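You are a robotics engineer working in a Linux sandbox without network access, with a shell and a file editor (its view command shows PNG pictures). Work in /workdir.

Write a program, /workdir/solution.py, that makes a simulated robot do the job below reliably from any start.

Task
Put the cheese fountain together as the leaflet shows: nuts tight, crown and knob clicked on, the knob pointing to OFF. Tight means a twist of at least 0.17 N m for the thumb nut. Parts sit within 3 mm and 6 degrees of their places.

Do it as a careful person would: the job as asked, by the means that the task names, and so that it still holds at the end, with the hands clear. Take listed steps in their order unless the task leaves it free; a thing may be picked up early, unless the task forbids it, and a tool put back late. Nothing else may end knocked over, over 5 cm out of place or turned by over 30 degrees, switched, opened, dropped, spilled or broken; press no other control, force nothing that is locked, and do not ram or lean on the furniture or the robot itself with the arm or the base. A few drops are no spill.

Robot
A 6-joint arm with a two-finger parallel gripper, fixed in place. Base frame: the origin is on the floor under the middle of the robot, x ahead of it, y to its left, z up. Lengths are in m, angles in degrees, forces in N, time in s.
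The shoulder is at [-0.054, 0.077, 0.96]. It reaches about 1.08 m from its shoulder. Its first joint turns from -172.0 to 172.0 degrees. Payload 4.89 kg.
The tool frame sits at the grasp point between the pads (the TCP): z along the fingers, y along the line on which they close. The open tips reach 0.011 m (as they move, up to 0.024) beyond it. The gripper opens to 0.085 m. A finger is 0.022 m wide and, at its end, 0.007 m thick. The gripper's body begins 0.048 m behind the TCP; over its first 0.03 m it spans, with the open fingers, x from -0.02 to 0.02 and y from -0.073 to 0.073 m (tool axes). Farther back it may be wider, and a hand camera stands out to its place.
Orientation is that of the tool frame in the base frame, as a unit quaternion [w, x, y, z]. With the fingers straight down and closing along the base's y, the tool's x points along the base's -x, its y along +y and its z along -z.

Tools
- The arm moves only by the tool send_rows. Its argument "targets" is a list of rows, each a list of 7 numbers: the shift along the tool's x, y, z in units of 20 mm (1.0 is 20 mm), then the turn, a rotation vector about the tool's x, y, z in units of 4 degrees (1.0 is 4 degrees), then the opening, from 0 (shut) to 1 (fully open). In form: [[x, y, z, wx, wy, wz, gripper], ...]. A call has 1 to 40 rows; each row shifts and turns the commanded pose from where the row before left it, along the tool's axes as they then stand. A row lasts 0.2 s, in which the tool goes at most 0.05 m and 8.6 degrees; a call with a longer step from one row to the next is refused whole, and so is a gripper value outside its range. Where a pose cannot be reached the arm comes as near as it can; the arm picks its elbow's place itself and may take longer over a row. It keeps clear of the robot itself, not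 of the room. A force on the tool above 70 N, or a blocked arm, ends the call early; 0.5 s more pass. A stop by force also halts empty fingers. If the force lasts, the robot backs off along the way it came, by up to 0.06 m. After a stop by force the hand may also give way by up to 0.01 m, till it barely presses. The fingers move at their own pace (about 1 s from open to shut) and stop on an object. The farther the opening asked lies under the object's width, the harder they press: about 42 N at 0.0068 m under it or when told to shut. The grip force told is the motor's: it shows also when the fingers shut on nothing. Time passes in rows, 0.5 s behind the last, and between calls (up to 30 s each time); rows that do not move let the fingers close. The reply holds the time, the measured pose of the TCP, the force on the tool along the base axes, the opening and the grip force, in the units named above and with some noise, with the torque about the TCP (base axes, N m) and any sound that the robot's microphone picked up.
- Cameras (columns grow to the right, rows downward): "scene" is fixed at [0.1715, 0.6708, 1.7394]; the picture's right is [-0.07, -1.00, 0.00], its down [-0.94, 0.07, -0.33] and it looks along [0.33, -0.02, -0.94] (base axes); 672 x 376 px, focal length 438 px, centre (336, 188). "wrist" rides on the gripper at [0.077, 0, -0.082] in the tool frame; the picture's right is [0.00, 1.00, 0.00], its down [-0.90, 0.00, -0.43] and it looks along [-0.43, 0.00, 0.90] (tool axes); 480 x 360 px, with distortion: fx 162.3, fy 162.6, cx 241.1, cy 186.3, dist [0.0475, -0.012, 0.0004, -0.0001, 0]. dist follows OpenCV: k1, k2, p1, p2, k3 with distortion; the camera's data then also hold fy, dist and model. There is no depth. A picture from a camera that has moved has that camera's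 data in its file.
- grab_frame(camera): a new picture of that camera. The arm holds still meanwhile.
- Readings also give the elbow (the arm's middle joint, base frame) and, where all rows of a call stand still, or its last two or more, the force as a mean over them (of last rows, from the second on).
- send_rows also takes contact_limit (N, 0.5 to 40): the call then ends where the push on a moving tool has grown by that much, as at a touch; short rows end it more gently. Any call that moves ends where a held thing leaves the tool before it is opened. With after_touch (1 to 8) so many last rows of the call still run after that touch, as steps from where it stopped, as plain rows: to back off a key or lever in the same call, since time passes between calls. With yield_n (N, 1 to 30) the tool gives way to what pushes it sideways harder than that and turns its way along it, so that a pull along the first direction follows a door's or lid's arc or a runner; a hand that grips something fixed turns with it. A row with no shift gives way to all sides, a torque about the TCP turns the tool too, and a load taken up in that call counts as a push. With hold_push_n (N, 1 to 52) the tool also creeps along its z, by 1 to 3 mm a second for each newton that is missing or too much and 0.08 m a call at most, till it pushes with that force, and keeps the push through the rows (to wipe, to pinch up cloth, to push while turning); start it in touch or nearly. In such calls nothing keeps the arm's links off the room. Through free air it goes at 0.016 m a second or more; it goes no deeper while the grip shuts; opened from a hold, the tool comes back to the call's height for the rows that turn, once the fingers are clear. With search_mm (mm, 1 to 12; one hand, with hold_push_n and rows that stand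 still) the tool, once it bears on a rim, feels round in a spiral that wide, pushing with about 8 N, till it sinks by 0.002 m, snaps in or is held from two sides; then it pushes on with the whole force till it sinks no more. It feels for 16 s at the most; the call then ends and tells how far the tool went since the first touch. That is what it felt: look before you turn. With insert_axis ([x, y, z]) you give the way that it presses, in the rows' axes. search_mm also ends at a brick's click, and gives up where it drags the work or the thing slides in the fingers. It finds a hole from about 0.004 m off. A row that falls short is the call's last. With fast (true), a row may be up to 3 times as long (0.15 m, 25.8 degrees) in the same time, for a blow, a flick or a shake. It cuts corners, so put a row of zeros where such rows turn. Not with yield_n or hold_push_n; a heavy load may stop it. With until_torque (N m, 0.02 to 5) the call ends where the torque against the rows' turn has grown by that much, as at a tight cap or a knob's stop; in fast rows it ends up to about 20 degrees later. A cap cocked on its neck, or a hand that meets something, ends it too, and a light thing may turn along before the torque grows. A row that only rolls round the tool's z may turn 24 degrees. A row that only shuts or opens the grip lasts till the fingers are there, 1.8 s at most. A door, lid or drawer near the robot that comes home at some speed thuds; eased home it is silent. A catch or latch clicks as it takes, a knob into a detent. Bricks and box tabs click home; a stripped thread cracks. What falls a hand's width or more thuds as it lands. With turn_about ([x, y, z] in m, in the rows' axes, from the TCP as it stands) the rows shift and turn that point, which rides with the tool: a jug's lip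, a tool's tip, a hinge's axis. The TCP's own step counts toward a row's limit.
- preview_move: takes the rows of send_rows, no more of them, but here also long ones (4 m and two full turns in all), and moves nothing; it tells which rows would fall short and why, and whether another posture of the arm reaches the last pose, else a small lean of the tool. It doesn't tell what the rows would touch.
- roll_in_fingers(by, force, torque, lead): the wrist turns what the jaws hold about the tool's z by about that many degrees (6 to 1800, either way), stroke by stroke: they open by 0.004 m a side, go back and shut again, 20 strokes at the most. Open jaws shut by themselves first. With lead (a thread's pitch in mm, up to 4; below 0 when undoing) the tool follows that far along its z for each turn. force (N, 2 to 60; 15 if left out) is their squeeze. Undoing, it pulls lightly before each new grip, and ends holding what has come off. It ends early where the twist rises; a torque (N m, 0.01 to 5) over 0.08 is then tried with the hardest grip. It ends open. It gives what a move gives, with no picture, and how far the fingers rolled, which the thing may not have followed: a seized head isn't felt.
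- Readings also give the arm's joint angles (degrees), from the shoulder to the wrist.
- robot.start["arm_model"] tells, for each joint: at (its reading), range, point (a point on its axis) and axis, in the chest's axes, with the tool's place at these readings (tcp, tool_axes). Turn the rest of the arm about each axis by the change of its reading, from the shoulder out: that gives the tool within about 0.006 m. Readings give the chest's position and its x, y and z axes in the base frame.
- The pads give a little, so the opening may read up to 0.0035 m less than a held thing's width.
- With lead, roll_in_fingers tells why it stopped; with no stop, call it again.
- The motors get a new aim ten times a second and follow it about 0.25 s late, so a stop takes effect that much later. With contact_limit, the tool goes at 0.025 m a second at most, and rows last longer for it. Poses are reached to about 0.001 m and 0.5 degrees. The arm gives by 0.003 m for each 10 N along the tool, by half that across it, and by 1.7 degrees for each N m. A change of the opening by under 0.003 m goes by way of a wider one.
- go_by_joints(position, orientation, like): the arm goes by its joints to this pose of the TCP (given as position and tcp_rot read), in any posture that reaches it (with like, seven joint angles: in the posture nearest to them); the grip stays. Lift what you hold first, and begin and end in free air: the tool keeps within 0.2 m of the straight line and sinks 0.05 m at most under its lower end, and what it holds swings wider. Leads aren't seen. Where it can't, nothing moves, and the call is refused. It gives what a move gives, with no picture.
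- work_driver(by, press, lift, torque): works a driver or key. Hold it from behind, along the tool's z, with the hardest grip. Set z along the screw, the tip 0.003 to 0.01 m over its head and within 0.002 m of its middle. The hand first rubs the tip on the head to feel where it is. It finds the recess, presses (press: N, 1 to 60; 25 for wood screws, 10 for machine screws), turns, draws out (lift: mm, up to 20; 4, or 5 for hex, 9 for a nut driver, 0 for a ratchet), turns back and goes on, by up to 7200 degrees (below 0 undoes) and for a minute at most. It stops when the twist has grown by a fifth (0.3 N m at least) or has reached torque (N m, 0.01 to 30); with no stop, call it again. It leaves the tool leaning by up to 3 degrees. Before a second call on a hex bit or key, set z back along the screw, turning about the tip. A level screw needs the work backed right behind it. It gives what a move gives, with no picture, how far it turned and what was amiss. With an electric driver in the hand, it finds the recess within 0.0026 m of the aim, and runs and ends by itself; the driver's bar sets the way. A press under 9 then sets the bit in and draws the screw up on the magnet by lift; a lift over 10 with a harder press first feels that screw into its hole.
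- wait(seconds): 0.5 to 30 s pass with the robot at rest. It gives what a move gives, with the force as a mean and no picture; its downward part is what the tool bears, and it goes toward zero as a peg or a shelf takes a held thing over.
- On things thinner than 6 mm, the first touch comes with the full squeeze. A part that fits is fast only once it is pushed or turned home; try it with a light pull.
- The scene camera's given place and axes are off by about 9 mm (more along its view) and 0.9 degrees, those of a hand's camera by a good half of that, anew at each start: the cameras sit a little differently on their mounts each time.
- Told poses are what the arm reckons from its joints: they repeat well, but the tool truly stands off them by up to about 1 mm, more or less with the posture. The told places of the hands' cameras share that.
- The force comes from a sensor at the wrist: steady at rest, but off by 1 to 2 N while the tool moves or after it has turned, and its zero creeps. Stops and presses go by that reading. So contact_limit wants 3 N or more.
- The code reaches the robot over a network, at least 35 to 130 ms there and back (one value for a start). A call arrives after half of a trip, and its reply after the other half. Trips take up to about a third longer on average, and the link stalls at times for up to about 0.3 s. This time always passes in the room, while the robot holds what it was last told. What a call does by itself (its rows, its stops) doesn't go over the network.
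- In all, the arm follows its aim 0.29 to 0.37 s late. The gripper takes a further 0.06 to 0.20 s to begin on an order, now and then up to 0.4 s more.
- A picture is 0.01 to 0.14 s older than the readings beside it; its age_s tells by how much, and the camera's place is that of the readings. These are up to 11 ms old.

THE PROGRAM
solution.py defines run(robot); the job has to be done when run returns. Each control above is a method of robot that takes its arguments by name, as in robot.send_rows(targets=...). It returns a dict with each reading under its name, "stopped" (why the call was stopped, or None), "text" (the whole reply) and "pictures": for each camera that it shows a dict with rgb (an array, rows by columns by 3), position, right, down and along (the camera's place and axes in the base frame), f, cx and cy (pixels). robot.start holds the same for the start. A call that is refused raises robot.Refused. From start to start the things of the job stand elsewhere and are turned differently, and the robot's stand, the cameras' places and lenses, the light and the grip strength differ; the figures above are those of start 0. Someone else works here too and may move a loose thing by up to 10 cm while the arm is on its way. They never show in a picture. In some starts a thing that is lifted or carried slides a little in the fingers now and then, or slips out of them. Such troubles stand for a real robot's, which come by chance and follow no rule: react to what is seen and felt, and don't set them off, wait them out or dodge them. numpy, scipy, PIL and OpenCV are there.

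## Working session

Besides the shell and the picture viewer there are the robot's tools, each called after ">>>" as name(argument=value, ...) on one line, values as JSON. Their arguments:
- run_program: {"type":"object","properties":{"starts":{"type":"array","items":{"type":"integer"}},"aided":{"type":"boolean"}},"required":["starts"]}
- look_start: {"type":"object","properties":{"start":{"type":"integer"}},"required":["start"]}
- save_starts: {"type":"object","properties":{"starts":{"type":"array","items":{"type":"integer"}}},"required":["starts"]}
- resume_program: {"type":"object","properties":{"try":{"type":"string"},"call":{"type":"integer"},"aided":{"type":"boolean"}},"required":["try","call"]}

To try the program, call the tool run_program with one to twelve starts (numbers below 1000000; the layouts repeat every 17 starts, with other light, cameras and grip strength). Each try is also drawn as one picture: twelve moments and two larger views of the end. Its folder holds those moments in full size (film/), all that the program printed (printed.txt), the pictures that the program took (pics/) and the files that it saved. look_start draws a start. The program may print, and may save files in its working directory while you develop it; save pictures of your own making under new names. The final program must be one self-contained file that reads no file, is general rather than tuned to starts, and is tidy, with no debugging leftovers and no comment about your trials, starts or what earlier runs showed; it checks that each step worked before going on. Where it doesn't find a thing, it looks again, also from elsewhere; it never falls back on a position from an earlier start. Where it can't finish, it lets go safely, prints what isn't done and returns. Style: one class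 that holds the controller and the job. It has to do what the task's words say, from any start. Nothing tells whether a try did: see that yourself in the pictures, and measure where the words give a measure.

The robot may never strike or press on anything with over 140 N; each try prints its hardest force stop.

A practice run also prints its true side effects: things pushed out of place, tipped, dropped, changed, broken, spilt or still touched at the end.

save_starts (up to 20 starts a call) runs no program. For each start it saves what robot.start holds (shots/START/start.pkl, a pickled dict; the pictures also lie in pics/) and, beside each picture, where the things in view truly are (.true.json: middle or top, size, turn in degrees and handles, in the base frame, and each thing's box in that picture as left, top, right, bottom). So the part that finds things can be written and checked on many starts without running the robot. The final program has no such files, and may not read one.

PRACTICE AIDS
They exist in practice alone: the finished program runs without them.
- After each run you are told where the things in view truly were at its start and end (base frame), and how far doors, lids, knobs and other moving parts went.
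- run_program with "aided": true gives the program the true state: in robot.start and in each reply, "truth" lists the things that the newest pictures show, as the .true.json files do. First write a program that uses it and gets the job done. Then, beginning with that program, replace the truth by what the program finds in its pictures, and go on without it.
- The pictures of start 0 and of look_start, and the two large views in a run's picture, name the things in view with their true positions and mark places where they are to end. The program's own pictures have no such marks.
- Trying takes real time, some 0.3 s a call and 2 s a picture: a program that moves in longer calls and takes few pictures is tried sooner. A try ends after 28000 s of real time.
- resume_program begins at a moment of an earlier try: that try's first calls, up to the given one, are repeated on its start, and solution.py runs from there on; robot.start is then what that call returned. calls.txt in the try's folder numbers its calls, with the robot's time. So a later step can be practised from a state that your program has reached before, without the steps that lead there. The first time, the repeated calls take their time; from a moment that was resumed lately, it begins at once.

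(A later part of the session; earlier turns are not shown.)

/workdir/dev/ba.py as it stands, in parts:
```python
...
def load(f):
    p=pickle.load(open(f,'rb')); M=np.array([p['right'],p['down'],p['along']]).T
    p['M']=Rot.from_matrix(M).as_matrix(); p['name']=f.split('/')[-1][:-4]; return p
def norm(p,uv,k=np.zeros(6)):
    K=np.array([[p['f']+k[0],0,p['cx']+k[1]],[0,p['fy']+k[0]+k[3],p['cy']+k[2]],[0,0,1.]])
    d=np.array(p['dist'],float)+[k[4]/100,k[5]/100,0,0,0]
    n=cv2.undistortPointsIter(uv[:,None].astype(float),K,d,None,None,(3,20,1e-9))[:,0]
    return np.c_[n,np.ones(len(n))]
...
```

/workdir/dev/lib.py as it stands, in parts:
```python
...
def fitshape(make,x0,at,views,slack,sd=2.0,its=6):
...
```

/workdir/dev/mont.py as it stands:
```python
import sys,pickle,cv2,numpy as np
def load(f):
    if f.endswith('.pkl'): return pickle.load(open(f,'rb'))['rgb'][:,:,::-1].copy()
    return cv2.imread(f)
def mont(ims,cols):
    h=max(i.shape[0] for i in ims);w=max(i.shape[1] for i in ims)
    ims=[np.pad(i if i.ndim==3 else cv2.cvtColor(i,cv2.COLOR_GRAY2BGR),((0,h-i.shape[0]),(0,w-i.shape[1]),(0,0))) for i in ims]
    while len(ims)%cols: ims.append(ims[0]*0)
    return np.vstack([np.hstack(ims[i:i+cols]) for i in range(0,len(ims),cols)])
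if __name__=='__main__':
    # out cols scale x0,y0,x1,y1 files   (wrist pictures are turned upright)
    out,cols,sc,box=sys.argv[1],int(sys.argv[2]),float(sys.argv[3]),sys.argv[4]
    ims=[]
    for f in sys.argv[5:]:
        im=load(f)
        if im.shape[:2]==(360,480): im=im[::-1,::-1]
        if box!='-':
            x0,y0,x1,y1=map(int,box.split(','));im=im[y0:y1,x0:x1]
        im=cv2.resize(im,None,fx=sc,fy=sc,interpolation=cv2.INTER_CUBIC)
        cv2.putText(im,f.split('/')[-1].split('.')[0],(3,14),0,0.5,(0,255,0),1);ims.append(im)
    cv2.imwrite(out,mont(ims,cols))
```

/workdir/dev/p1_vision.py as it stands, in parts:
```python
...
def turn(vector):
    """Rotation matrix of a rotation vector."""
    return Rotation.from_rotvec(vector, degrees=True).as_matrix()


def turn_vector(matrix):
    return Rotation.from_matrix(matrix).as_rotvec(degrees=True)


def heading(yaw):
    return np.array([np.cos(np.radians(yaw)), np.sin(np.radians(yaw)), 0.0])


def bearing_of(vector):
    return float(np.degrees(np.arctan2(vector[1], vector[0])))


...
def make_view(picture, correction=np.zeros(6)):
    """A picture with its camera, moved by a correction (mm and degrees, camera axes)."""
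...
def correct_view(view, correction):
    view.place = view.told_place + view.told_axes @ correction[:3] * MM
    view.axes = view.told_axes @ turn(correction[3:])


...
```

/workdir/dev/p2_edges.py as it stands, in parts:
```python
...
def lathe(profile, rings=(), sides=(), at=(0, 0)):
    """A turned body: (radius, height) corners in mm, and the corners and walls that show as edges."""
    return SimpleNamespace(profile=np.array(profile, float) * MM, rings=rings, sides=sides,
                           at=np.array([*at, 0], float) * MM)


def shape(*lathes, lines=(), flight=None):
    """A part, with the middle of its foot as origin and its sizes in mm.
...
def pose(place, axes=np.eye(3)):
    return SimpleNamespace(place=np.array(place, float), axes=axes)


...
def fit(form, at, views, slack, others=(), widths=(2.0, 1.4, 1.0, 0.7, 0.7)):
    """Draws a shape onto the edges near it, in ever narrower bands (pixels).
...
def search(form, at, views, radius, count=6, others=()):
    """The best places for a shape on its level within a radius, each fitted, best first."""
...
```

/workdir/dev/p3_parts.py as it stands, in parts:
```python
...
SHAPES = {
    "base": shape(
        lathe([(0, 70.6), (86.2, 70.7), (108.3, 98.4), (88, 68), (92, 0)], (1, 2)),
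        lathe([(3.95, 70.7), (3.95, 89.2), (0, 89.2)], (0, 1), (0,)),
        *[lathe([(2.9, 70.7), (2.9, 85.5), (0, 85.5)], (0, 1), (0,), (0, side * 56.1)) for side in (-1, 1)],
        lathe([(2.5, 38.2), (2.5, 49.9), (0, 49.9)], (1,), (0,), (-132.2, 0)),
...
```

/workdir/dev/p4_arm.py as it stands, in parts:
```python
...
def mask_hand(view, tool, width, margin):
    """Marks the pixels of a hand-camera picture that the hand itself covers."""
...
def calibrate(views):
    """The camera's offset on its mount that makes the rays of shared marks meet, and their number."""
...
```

>>> run_program(starts=[0], aided=true)

```text
start 0: the program ran to its end; ended at 104 s after 182 calls; force stops 0; side effects: none; picture: runs/007_start0/film.png
truly, at the start (base frame, m): fountain base middle [0.465, 0.741, 0.789], turned -45.0 degrees; auger middle [0.667, 0.576, 0.839], turned -48.0 degrees; fountain tower middle [0.698, 0.658, 0.824], turned -42.0 degrees; large fountain tier middle [0.387, 0.94, 0.758], turned -45.0 degrees; medium fountain tier middle [0.265, 0.866, 0.756], turned -44.0 degrees; small fountain tier middle [0.279, 0.708, 0.755], turned -46.0 degrees; auger bearing middle [0.584, 0.477, 0.757], turned 8.0 degrees; thumb nut middle [0.494, 0.497, 0.751], turned 20.0 degrees; thumb nut middle [0.494, 0.563, 0.751], turned 146.0 degrees; fountain crown middle [0.583, 0.628, 0.753], turned -60.0 degrees; heat knob middle [0.383, 0.575, 0.749], turned -103.0 degrees
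truly, at the end (base frame, m): fountain base middle [0.465, 0.741, 0.789], turned -45.0 degrees; auger middle [0.667, 0.576, 0.839], turned -48.0 degrees; fountain tower middle [0.698, 0.658, 0.824], turned -42.0 degrees; large fountain tier middle [0.387, 0.94, 0.758], turned -45.0 degrees; medium fountain tier middle [0.265, 0.866, 0.756], turned -44.0 degrees; small fountain tier middle [0.279, 0.708, 0.755], turned -46.0 degrees; auger bearing middle [0.584, 0.477, 0.757], turned 8.0 degrees; fountain crown middle [0.583, 0.628, 0.753], turned -60.0 degrees; heat knob middle [0.383, 0.575, 0.749], turned -103.0 degrees; auger rest middle [0.667, 0.576, 0.754], turned -48.0 degrees; mild dip cup middle [0.665, 0.438, 0.774], turned 105.0 degrees; hot dip cup middle [0.6, 0.38, 0.774], turned 5.0 degrees; mild dip cup middle [0.723, 0.507, 0.774], turned 55.0 degrees; fountain leaflet middle [0.636, 0.965, 0.873], turned -48.0 degrees; hot dip cup middle [0.79, 0.568, 0.774], turned -45.0 degrees
```

```bash
cd /workdir/dev; cat > m5.py <<'EOF'
from lib import *
L=pickle.load(open('../runs/007_start0/log.pkl','rb'))
M=Rotation.from_matrix([l[4].T@l[6] for l in L]).mean().as_matrix()
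G=L[0][1];GA=L[0][2]
for i,l in enumerate(L):
    if l[0] in('pos','rot') and i%3: continue
    A=l[6]@M.T
    print(l[0][:3],(l[1]-G)*1000,np.round((l[3]-G)*1000,1),turn_vector(l[2]@GA.T),turn_vector(A@GA.T),Rotation.from_matrix(A).as_euler('xyz',degrees=True),l[7] or '')
EOF
python3 m5.py
```

```text
go [0. 0. 0.] [-0.3  0.  -0.6] [0. 0. 0.] [-0.04 -0.02 -0.12] [-179.95   39.98 -125.08] 
yaw [0. 0. 0.] [-0.4  0.  -0.5] [0. 0. 0.] [-0.02 -0.04 -0.12] [-179.95   40.01 -125.09] 
yaw [0. 0. 0.] [-0.4  0.  -0.6] [-0.    0.    0.15] [-0.02 -0.03 -0.12] [-179.95   40.   -125.09] 
yaw [0. 0. 0.] [-0.3 -0.1 -0.5] [-0.   0.   0.3] [-0.04 -0.03  0.36] [-179.93   39.98 -124.6 ] 
yaw [0. 0. 0.] [-0.4  0.  -0.5] [-0.    0.    0.45] [-0.04 -0.03  0.36] [-179.93   39.98 -124.6 ] 
yaw [0. 0. 0.] [-0.4 -0.1 -0.5] [0.  0.  0.6] [-0.04 -0.03  0.36] [-179.93   39.98 -124.6 ] 
yaw [0. 0. 0.] [-0.3 -0.1 -0.5] [-0.    0.    0.75] [-0.02 -0.04  0.86] [-179.93   40.01 -124.1 ] 
yaw [0. 0. 0.] [-0.3 -0.1 -0.5] [ 0.  -0.   0.9] [-0.02 -0.04  0.86] [-179.94   40.01 -124.11] 
yaw [0. 0. 0.] [-0.3 -0.1 -0.5] [-0.    0.    1.05] [-0.02 -0.04  0.86] [-179.94   40.01 -124.1 ] 
yaw [0. 0. 0.] [-0.3 -0.1 -0.5] [-0.  -0.   1.2] [-0.02 -0.04  0.86] [-179.94   40.01 -124.1 ] 
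yaw [0. 0. 0.] [-0.2 -0.2 -0.5] [0.   0.   1.35] [-0.03 -0.04  1.36] [-179.93   40.   -123.6 ] 
yaw [0. 0. 0.] [-0.3 -0.1 -0.5] [-0.  -0.   1.5] [-0.04 -0.04  1.36] [-179.93   39.99 -123.59] 
yaw [0. 0. 0.] [-0.3 -0.1 -0.5] [-0.    0.    1.65] [-0.04 -0.04  1.36] [-179.93   39.99 -123.59] 
pit [0. 0. 0.] [-0.7  0.1 -0.5] [0. 0. 0.] [ 0.02 -0.   -0.08] [ 179.99   40.01 -125.09] 
pit [0. 0. 0.] [-0.6  0.  -0.5] [ 0.12 -0.09  0.  ] [ 0.01 -0.01 -0.09] [-179.99   40.01 -125.09] 
pit [0. 0. 0.] [-0.5  0.  -0.5] [ 0.25 -0.17 -0.  ] [ 0.   -0.01 -0.09] [-179.99   40.01 -125.08] 
pit [0. 0. 0.] [-0.5 -0.1 -0.5] [ 0.37 -0.26  0.  ] [ 0.5  -0.05 -0.09] [ 179.68   40.44 -125.3 ] 
pit [0. 0. 0.] [-0.6 -0.1 -0.5] [ 0.49 -0.34  0.  ] [ 0.5  -0.05 -0.09] [ 179.67   40.44 -125.3 ] 
pit [0. 0. 0.] [-0.6 -0.1 -0.5] [ 0.61 -0.43  0.  ] [ 0.5  -0.05 -0.09] [ 179.67   40.44 -125.3 ] 
pit [0. 0. 0.] [ 0.1 -0.5 -0.9] [ 0.74 -0.52  0.  ] [ 0.82 -0.41 -0.08] [ 179.83   40.9  -125.2 ] 
pit [0. 0. 0.] [ 0.1 -0.4 -0.8] [ 0.86 -0.6   0.  ] [ 0.82 -0.42 -0.08] [ 179.83   40.92 -125.19] 
pit [0. 0. 0.] [ 0.1 -0.4 -0.8] [ 0.98 -0.69  0.  ] [ 0.82 -0.42 -0.08] [ 179.83   40.92 -125.19] 
pit [0. 0. 0.] [ 0.1 -0.5 -0.8] [ 1.11 -0.77  0.  ] [ 0.82 -0.42 -0.08] [ 179.83   40.92 -125.19] 
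pit [0. 0. 0.] [ 0.  -0.5 -0.9] [ 1.23 -0.86 -0.  ] [ 1.3  -0.96 -0.08] [-179.95   41.61 -125.05] 
pit [0. 0. 0.] [ 0.  -0.5 -0.9] [ 1.35 -0.95  0.  ] [ 1.3  -0.96 -0.08] [-179.95   41.61 -125.05] 
pos [0.32 0.69 0.13] [0.4 0.8 0.2] [0. 0. 0.] [-0.02 -0.   -0.09] [-179.99   39.99 -125.08] 
pos [-0.97  1.09  0.12] [-0.9  1.   0.1] [0. 0. 0.] [-0.01  0.01 -0.07] [-180.     39.98 -125.07] 
pos [ 0.35 -0.35  1.49] [ 0.2 -0.3  1.1] [0. 0. 0.] [-0.02  0.01 -0.09] [-179.99   39.98 -125.08] 
pos [ 0.66  0.08 -0.57] [ 1.  -0.4 -1.3] [0. 0. 0.] [ 0.    0.   -0.09] [ 180.     40.   -125.09] 
pos [ 0.28 -0.49 -0.33] [ 0.  -0.3 -1.1] [0. 0. 0.] [-0.01  0.01 -0.08] [-180.     39.99 -125.08] 
pos [-0.78  1.13 -1.32] [-1.   0.7 -1.2] [0. 0. 0.] [-0.01  0.   -0.08] [-179.99   39.99 -125.08] 
rot [0. 0. 0.] [-0.2  0.  -0.9] [-0.19 -0.6  -0.82] [-0.06 -0.52 -0.57] [-179.41   40.25 -125.19] 
rot [0. 0. 0.] [ 0.2 -0.2 -0.5] [-0.79  0.26  0.85] [-0.61  0.46  0.77] [ 179.96   39.23 -124.26] 
rot [0. 0. 0.] [ 0.  -0.3 -0.6] [ 0.9  -0.08  0.52] [0.96 0.28 0.32] [ 178.97   40.62 -125.35] 
rot [0. 0. 0.] [-0.3 -0.3 -0.7] [ 0.86 -0.77  0.46] [ 0.87 -0.72  0.33] [-179.88   41.13 -124.59] 
rot [0. 0. 0.] [ 0.2 -0.2  0. ] [-0.7   0.95  0.78] [-0.53  1.18  0.65] [ 179.14   38.89 -124.89] 
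rot [0. 0. 0.] [ 0.1 -0.4  0. ] [ 0.08 -0.11  0.86] [ 0.18 -0.02  0.87] [ 179.89   40.16 -124.19] 
rot [0. 0. 0.] [ 0.1 -0.5 -0.1] [0.52 0.03 0.86] [ 0.56 -0.03  0.73] [ 179.61   40.48 -124.52] 
rot [0. 0. 0.] [ 0.1 -0.2 -0.5] [ 0.12 -0.48 -0.52] [ 0.29 -0.6  -0.53] [-179.58   40.59 -125.26] 
rot [0. 0. 0.] [-0.1 -0.2 -0.7] [ 0.62  0.12 -0.42] [ 0.67  0.01 -0.35] [ 179.48   40.54 -125.68] 
rot [0. 0. 0.] [ 0.1  0.3 -0.5] [ 0.19  0.7  -0.71] [ 0.    0.82 -0.75] [ 179.14   39.52 -126.31] 
con [-1.47 -0.4  -1.26] [-1.2 -0.8 -1.4] [ 0.31 -0.45  0.41] [ 0.53 -0.15  0.31] [ 179.76   40.52 -124.85] 
con [ 1.33 -1.12  1.09] [ 0.8 -1.5  1.1] [-0.88 -0.24 -0.14] [-0.88 -0.03 -0.29] [-179.32   39.3  -124.85] 
con [-0.03  1.43  0.83] [0.1 1.4 0.9] [-0.38 -0.46  0.73] [-0.38 -0.08  0.71] [-179.63   39.73 -124.05] 
con [ 1.14  0.03 -0.47] [ 0.6  0.2 -1. ] [ 0.99 -0.37 -0.63] [ 1.08 -0.17 -0.75] [ 179.36   40.98 -126.17] 
con [1.14 0.94 0.5 ] [1.2 1.3 0.3] [0.92 0.85 0.5 ] [1.17 0.83 0.25] [ 178.23   40.48 -125.89] 
con [ 1.08 -0.76 -1.08] [ 0.7 -1.  -1.1] [ 0.34  0.43 -0.67] [ 0.49  0.38 -0.75] [ 179.23   40.18 -126.25] 
con [-0.31  1.23  0.18] [-0.5  1.  -0.1] [ 0.16 -0.61  0.05] [ 0.3  -0.73 -0.13] [-179.44   40.66 -124.76] 
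con [ 0.07 -1.23  1.45] [-0.5 -1.1  0.9] [ 0.14 -0.99  0.55] [ 0.29 -0.71  0.4 ] [-179.44   40.64 -124.24] 
yie [ 1.43  0.27 -0.54] [ 1.4  0.  -1.2] [-0.62  0.35 -0.61] [-0.68  0.35 -0.62] [-179.87   39.24 -125.54] 
yie [0.23 0.31 1.39] [0.9 0.  1.2] [-0.86 -0.    0.49] [-0.65  0.35  0.37] [-179.89   39.26 -124.56] 
yie [-0.97 -0.34 -1.31] [-1.8 -0.6 -1.6] [ 0.45 -0.82 -0.21] [ 0.28 -0.72 -0.12] [-179.43   40.65 -124.76] 
yie [ 1.12 -0.08  1.24] [1.  0.3 0.9] [ 0.53  0.83 -0.75] [ 0.39  0.89 -0.77] [ 178.76   39.79 -126.57] 
yie [-1.28 -1.29  1.11] [-2.  -1.4  0.9] [ 0.27 -0.01 -0.67] [ 0.35 -0.01 -0.71] [ 179.74   40.29 -125.88] 
yie [ 0.52 -0.55  0.63] [ 0.5 -0.6 -0.2] [-0.08  0.01  0.58] [-0.17  0.06  0.31] [-179.93   39.83 -124.65] 
yie [-1.22  0.24 -0.91] [-1.6  0.2 -1.5] [ 0.62 -0.02  0.98] [ 0.47 -0.02  0.91] [ 179.67   40.4  -124.3 ] 
yie [-0.95  1.39  0.9 ] [-1.2  1.3 -0.1] [-0.04  0.63  0.21] [0.03 0.67 0.27] [ 179.26   39.64 -125.2 ] 
```

```bash
cd /workdir/dev; cat > m5.py <<'EOF'
from lib import *
L=pickle.load(open('../runs/007_start0/log.pkl','rb'))
M=Rotation.from_matrix([l[4].T@l[6] for l in L]).mean().as_matrix()
f=lambda v:' '.join('%5.2f'%x for x in v)+' |'
for a,l in list(zip(L,L[1:]))[25:62]:
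    A=l[6]@M.T;A0=a[6]@M.T
    if l[0]=='pos': print(f((l[1]-a[1])*1000),f((l[1]-a[3])*1000),f((l[3]-a[3])*1000),f((l[3]-l[1])*1000))
    else: print(f(turn_vector(l[2]@a[2].T)),f(turn_vector(l[2]@A0.T)),f(turn_vector(A@A0.T)),f(turn_vector(A@l[2].T)),f((l[3]-l[1])*1000))
EOF
python3 m5.py
```

```text
-1.86  1.63  2.62 | -1.95  2.24  3.24 | -2.30  2.40  3.20 | -0.35  0.16 -0.04 |
 1.77 -0.25 -1.11 |  2.12 -0.41 -1.07 |  2.20 -0.30 -1.00 |  0.08  0.11  0.07 |
 0.99  0.26 -1.62 |  0.91  0.15 -1.69 |  1.00  0.10 -2.20 |  0.09 -0.05 -0.51 |
-0.23 -2.35  2.18 | -0.33 -2.30  2.69 | -0.40 -2.00  2.30 | -0.07  0.30 -0.39 |
-2.05  2.49 -0.56 | -1.97  2.19 -0.18 | -1.90  2.10 -0.20 |  0.07 -0.09 -0.02 |
 0.37 -1.32 -1.54 |  0.30 -1.23 -1.52 | -0.20 -1.30 -2.20 | -0.50 -0.07 -0.68 |
-0.53  0.74  1.86 | -0.03  0.81  2.54 | -0.10  0.10  2.10 | -0.07 -0.71 -0.44 |
 1.47 -0.86  1.05 |  1.55 -0.15  1.49 |  1.40 -0.10  1.10 | -0.15  0.05 -0.39 |
 1.10  0.91 -1.04 |  1.24  0.86 -0.65 |  0.90  0.80 -1.10 | -0.34 -0.06 -0.45 |
-0.88 -0.89 -1.55 | -0.53 -0.83 -1.09 |  0.00 -1.00 -1.20 |  0.53 -0.17 -0.11 |
 0.10  0.41  0.53 | -0.44  0.58  0.63 | -0.10  0.10 -0.10 |  0.34 -0.48 -0.73 |
-0.71  1.09  1.87 | -1.04  1.57  2.60 | -1.30  1.00  2.20 | -0.26 -0.57 -0.40 |
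-0.38 -0.95 -1.84 | -0.13 -0.39 -1.43 |  0.30 -1.00 -2.10 |  0.43 -0.61 -0.67 |
 0.71 -0.70  0.21 |  0.28 -0.09  0.87 |  0.00  0.10  0.10 | -0.28  0.19 -0.77 |
 0.89 -0.33  0.69 |  1.17 -0.52  1.47 |  0.90  0.00  0.80 | -0.27  0.52 -0.67 |
-2.42  1.82  0.49 | -2.15  1.30  1.16 | -2.20  1.10  1.30 | -0.05 -0.20  0.14 |
 0.47  0.13 -2.19 |  0.52  0.33 -2.32 |  0.30 -0.10 -2.20 | -0.22 -0.43  0.12 |
 0.29 -2.18  1.18 |  0.51 -1.75  1.05 |  0.90 -2.00  1.30 |  0.39 -0.25  0.25 |
 1.38  0.24 -1.19 |  0.99  0.49 -1.44 |  0.80 -0.20 -2.20 | -0.19 -0.69 -0.76 |
-0.19 -0.60 -0.82 | -0.19 -0.61 -0.72 | -0.05 -0.53 -0.47 |  0.14  0.09  0.24 | -0.20  0.00 -0.90 |
 0.35  0.20  1.16 |  0.21  0.11  0.92 |  0.02  0.02  0.89 | -0.19 -0.10 -0.03 | -0.10 -0.10  0.30 |
-0.76  1.29 -0.61 | -0.57  1.38 -0.59 | -0.55  1.63 -0.66 |  0.02  0.25 -0.08 |  0.00 -0.20 -0.80 |
-0.18 -0.62  1.13 | -0.20 -0.87  1.21 | -0.02 -0.67  1.12 |  0.17  0.20 -0.09 |  0.20 -0.20 -0.50 |
 0.66  0.65 -0.86 |  0.49  0.45 -0.77 |  0.47  0.41 -0.94 | -0.02 -0.04 -0.17 |  0.10 -0.10 -0.50 |
-0.02 -0.67  0.99 | -0.01 -0.63  1.16 | -0.04 -0.49  0.98 | -0.03  0.13 -0.18 |  0.20 -0.20 -0.50 |
 1.05 -0.31 -0.48 |  1.08 -0.45 -0.29 |  1.13 -0.08 -0.49 |  0.06  0.37 -0.19 |  0.00 -0.30 -0.60 |
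-0.90  0.13  0.06 | -0.96 -0.23  0.25 | -1.00  0.06  0.02 | -0.04  0.29 -0.23 | -0.10 -0.10 -0.40 |
-0.17  0.41 -0.15 | -0.12  0.12  0.08 |  0.01  0.00 -0.01 |  0.13 -0.12 -0.09 |  0.00 -0.10 -0.50 |
 1.04 -1.24  0.03 |  0.91 -1.12  0.12 |  0.92 -1.06 -0.01 |  0.01  0.05 -0.13 | -0.30 -0.30 -0.70 |
-0.01  1.72 -1.42 | -0.02  1.66 -1.29 |  0.12  1.79 -1.14 |  0.14  0.12  0.15 |  0.10 -0.30 -0.10 |
-0.11  0.01  1.89 | -0.25 -0.11  1.74 |  0.01 -0.01  1.48 |  0.26  0.11 -0.26 |  0.30 -0.50 -0.10 |
-1.43 -0.03 -0.12 | -1.69 -0.13  0.14 | -1.52  0.10  0.02 |  0.17  0.23 -0.13 |  0.20 -0.20  0.00 |
 1.34 -0.98 -1.32 |  1.17 -1.22 -1.20 |  1.25 -1.24 -1.28 |  0.08 -0.02 -0.08 | -0.80  0.00  0.30 |
-0.04  0.89  0.07 | -0.12  0.91  0.16 |  0.04  1.01 -0.01 |  0.15  0.10 -0.17 |  0.10 -0.40 -0.20 |
-0.52 -0.97  1.33 | -0.67 -1.07  1.50 | -0.58 -0.98  1.51 |  0.10  0.09  0.01 |  0.10 -0.40  0.00 |
-1.00  0.57 -0.63 | -1.10  0.48 -0.65 | -1.07  0.60 -0.65 |  0.02  0.12 -0.00 |  0.00 -0.30 -0.30 |
-0.03 -0.04 -1.20 | -0.06 -0.16 -1.19 | -0.02 -0.00 -1.02 |  0.03  0.15  0.18 | -0.20 -0.20 -0.40 |
```

```bash
cd /workdir/dev; cat >> lib.py <<'EOF'
NAMES={'fountain base':'base','auger':'rest','fountain tower':'tower','large fountain tier':'large tier','medium fountain tier':'medium tier','small fountain tier':'small tier','auger bearing':'bearing','thumb nut':'nut','fountain crown':'crown','heat knob':'knob','hot dip cup':'cup','mild dip cup':'cup'}
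def survey(s):
    D=pickle.load(open(f'{_d}/../runs/005_start{s}/survey.pkl','rb'));vs=[];T={}
    for p,pl,ax,tr in D:
        v=make_view(p);v.tool=pose(pl,ax);mask_hand(v,v.tool,0.085,0.009);vs.append(v)
        for t in tr:
            if t['name'] in NAMES and t['centre'] not in [x['centre'] for x in T.setdefault(NAMES[t['name']],[])]: T[NAMES[t['name']]].append(t)
    c,n=calibrate(vs)
    for v in vs: correct_view(v,c);mask_hand(v,v.tool,0.085,0.003)
    return vs,T,c
EOF
cat > m6.py <<'EOF'
from lib import *
s=int(sys.argv[1]);t0=time.time();vs,T,c=survey(s);print(s,'cal',c,round(time.time()-t0,1))
b=T['base'][0];y=b['yaw']+90;B=np.array([*b['centre'][:2],.74])+0.0245*heading(y)
at=fit(SHAPES['base'],pose(B,turn([0,0,y])),vs,(5,5,5,0,0,3));print('base',(at.place-B)*1000,bearing_of(at.axes[:,0])-y,round(at.score,2))
print(np.array([(fit(SHAPES['base'],at,[v],(5,5,0,0,0,3)).place-at.place)[:2]*1000 for v in vs]).T)
oth=[(SHAPES['base'],at)]
if len(sys.argv)>2:
    print(T['cup'][0]);ims=[]
    for t in T['cup'][:2]:
        mk=lambda x:shape(lathe([(x[0],0),(x[1],x[2]),(0,x[2])],(0,1),(0,)))
        x,a=fitshape(mk,[19,26,68],pose([*t['centre'][:2],.74]),vs,(3,3,0,0,0,0));print(x,a.score)
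    ims=[(v.rgb[:,:,::-1]*1.0+(1-v.clear[...,None])*[60,0,0]).clip(0,255).astype(np.uint8)[::-1,::-1] for v in vs]
    cv2.imwrite('../v/a.png',mont(ims,3))
for k in T:
    if k=='base': continue
    t0=time.time();f=shape(SHAPES[k].lathes[0])
    R=search(f,pose(at.place-0.04*heading(y)-0.03*heading(y+90)),[vs[i] for i in(0,1,2,3,5,6)],0.36,8,oth);out=[];seen=[]
    for r in R:
        if any(np.linalg.norm(r.place-q)<0.004 for q in seen): continue
        seen.append(r.place);d=min(np.linalg.norm(r.place[:2]-t['centre'][:2]) for t in T[k]);out.append('%.2f(%.1f)'%(r.score,d*1000))
    print(' ',k,*out[:5],'t',round(time.time()-t0,1))
EOF
export OMP_NUM_THREADS=1; python3 m6.py 5 x > /tmp/a & python3 m6.py 15 > /tmp/b; wait; cat /tmp/a /tmp/b
```

```text
5 cal [ 2.71 -0.47  1.37 -0.05 -0.41  0.31] 0.9
base [-0.02 -0.2   0.51] 0.04700966663306616 0.49
[[-0.17 -0.11 -0.05 -0.67  0.37  0.62  0.12 -0.34  0.13]
 [ 0.07 -0.51 -0.63 -0.42 -0.41  0.03  0.24 -0.07  1.  ]]
{'name': 'mild dip cup', 'centre': [0.63, 0.332, 0.774], 'size': [0.052, 0.052, 0.068], 'yaw': 105.0, 'tilt': 0, 'foot_top_z': [0.74, 0.808]}
[18.22 25.04 65.76] 0.5577405213156857
[19.39 25.12 63.92] 0.5705151070482644
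  rest 0.71(0.3) 0.46(195.5) 0.45(117.6) 0.42(188.3) 0.35(334.0) t 2.1
  tower 0.38(0.7) 0.22(713.3) 0.19(416.1) 0.17(331.0) 0.16(140.6) t 3.9
  large tier 0.55(0.6) 0.46(152.3) 0.42(242.2) 0.42(151.0) 0.40(241.7) t 2.9
  medium tier 0.64(0.3) 0.34(253.9) 0.31(273.6) 0.27(290.2) 0.27(285.7) t 2.7
  small tier 0.61(0.5) 0.42(128.1) 0.34(296.4) 0.32(288.1) 0.21(338.9) t 2.6
  bearing 0.55(0.4) 0.41(196.9) 0.32(209.0) 0.24(196.9) 0.20(214.8) t 2.2
  nut 0.56(0.3) 0.54(0.8) 0.36(118.6) 0.34(170.7) 0.29(176.1) t 1.6
  crown 0.56(0.2) 0.41(100.8) 0.40(209.6) 0.38(216.7) 0.35(103.1) t 2.2
  knob 0.62(0.1) 0.55(139.7) 0.50(310.0) 0.50(179.5) 0.47(208.4) t 1.1
  cup 0.53(1.2) 0.52(0.2) 0.46(4.2) 0.41(277.4) 0.36(279.6) t 1.6
15 cal [ 4.23 -2.03 -8.05 -0.37 -0.02  0.28] 0.9
base [ 0.09 -0.79  0.36] -0.05092152516164816 0.47
[[-0.21  0.    0.07 -1.14  0.42  1.11  0.29 -0.09  0.34]
 [ 0.01 -0.56 -0.04 -0.26 -0.73 -0.14 -0.07 -0.16  1.34]]
  rest 0.70(1.1) 0.44(111.4) 0.42(112.7) 0.34(120.0) 0.00(209.9) t 1.8
  tower 0.40(1.4) 0.20(282.2) 0.18(214.2) 0.18(210.0) 0.15(287.7) t 3.6
  large tier 0.55(0.9) 0.46(155.3) 0.43(247.5) 0.00(209.7) 0.00(209.5) t 2.6
  medium tier 0.56(1.5) 0.39(382.0) 0.36(192.9) 0.28(244.0) 0.26(251.0) t 2.6
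  small tier 0.63(1.0) 0.41(161.8) 0.17(236.4) 0.15(343.7) 0.00(353.2) t 2.3
  bearing 0.47(2.3) 0.40(298.9) 0.35(196.0) 0.35(399.9) 0.35(366.8) t 2.1
  nut 0.58(1.2) 0.58(1.0) 0.38(121.2) 0.32(72.3) 0.31(362.9) t 1.6
  crown 0.46(2.2) 0.38(321.1) 0.37(328.3) 0.37(211.0) 0.35(211.2) t 2.3
  knob 0.63(0.8) 0.54(72.2) 0.52(141.3) 0.45(92.1) 0.40(298.0) t 1.1
  cup 0.52(0.8) 0.51(1.9) 0.48(4.6) 0.38(0.8) 0.32(263.1) t 1.3
```

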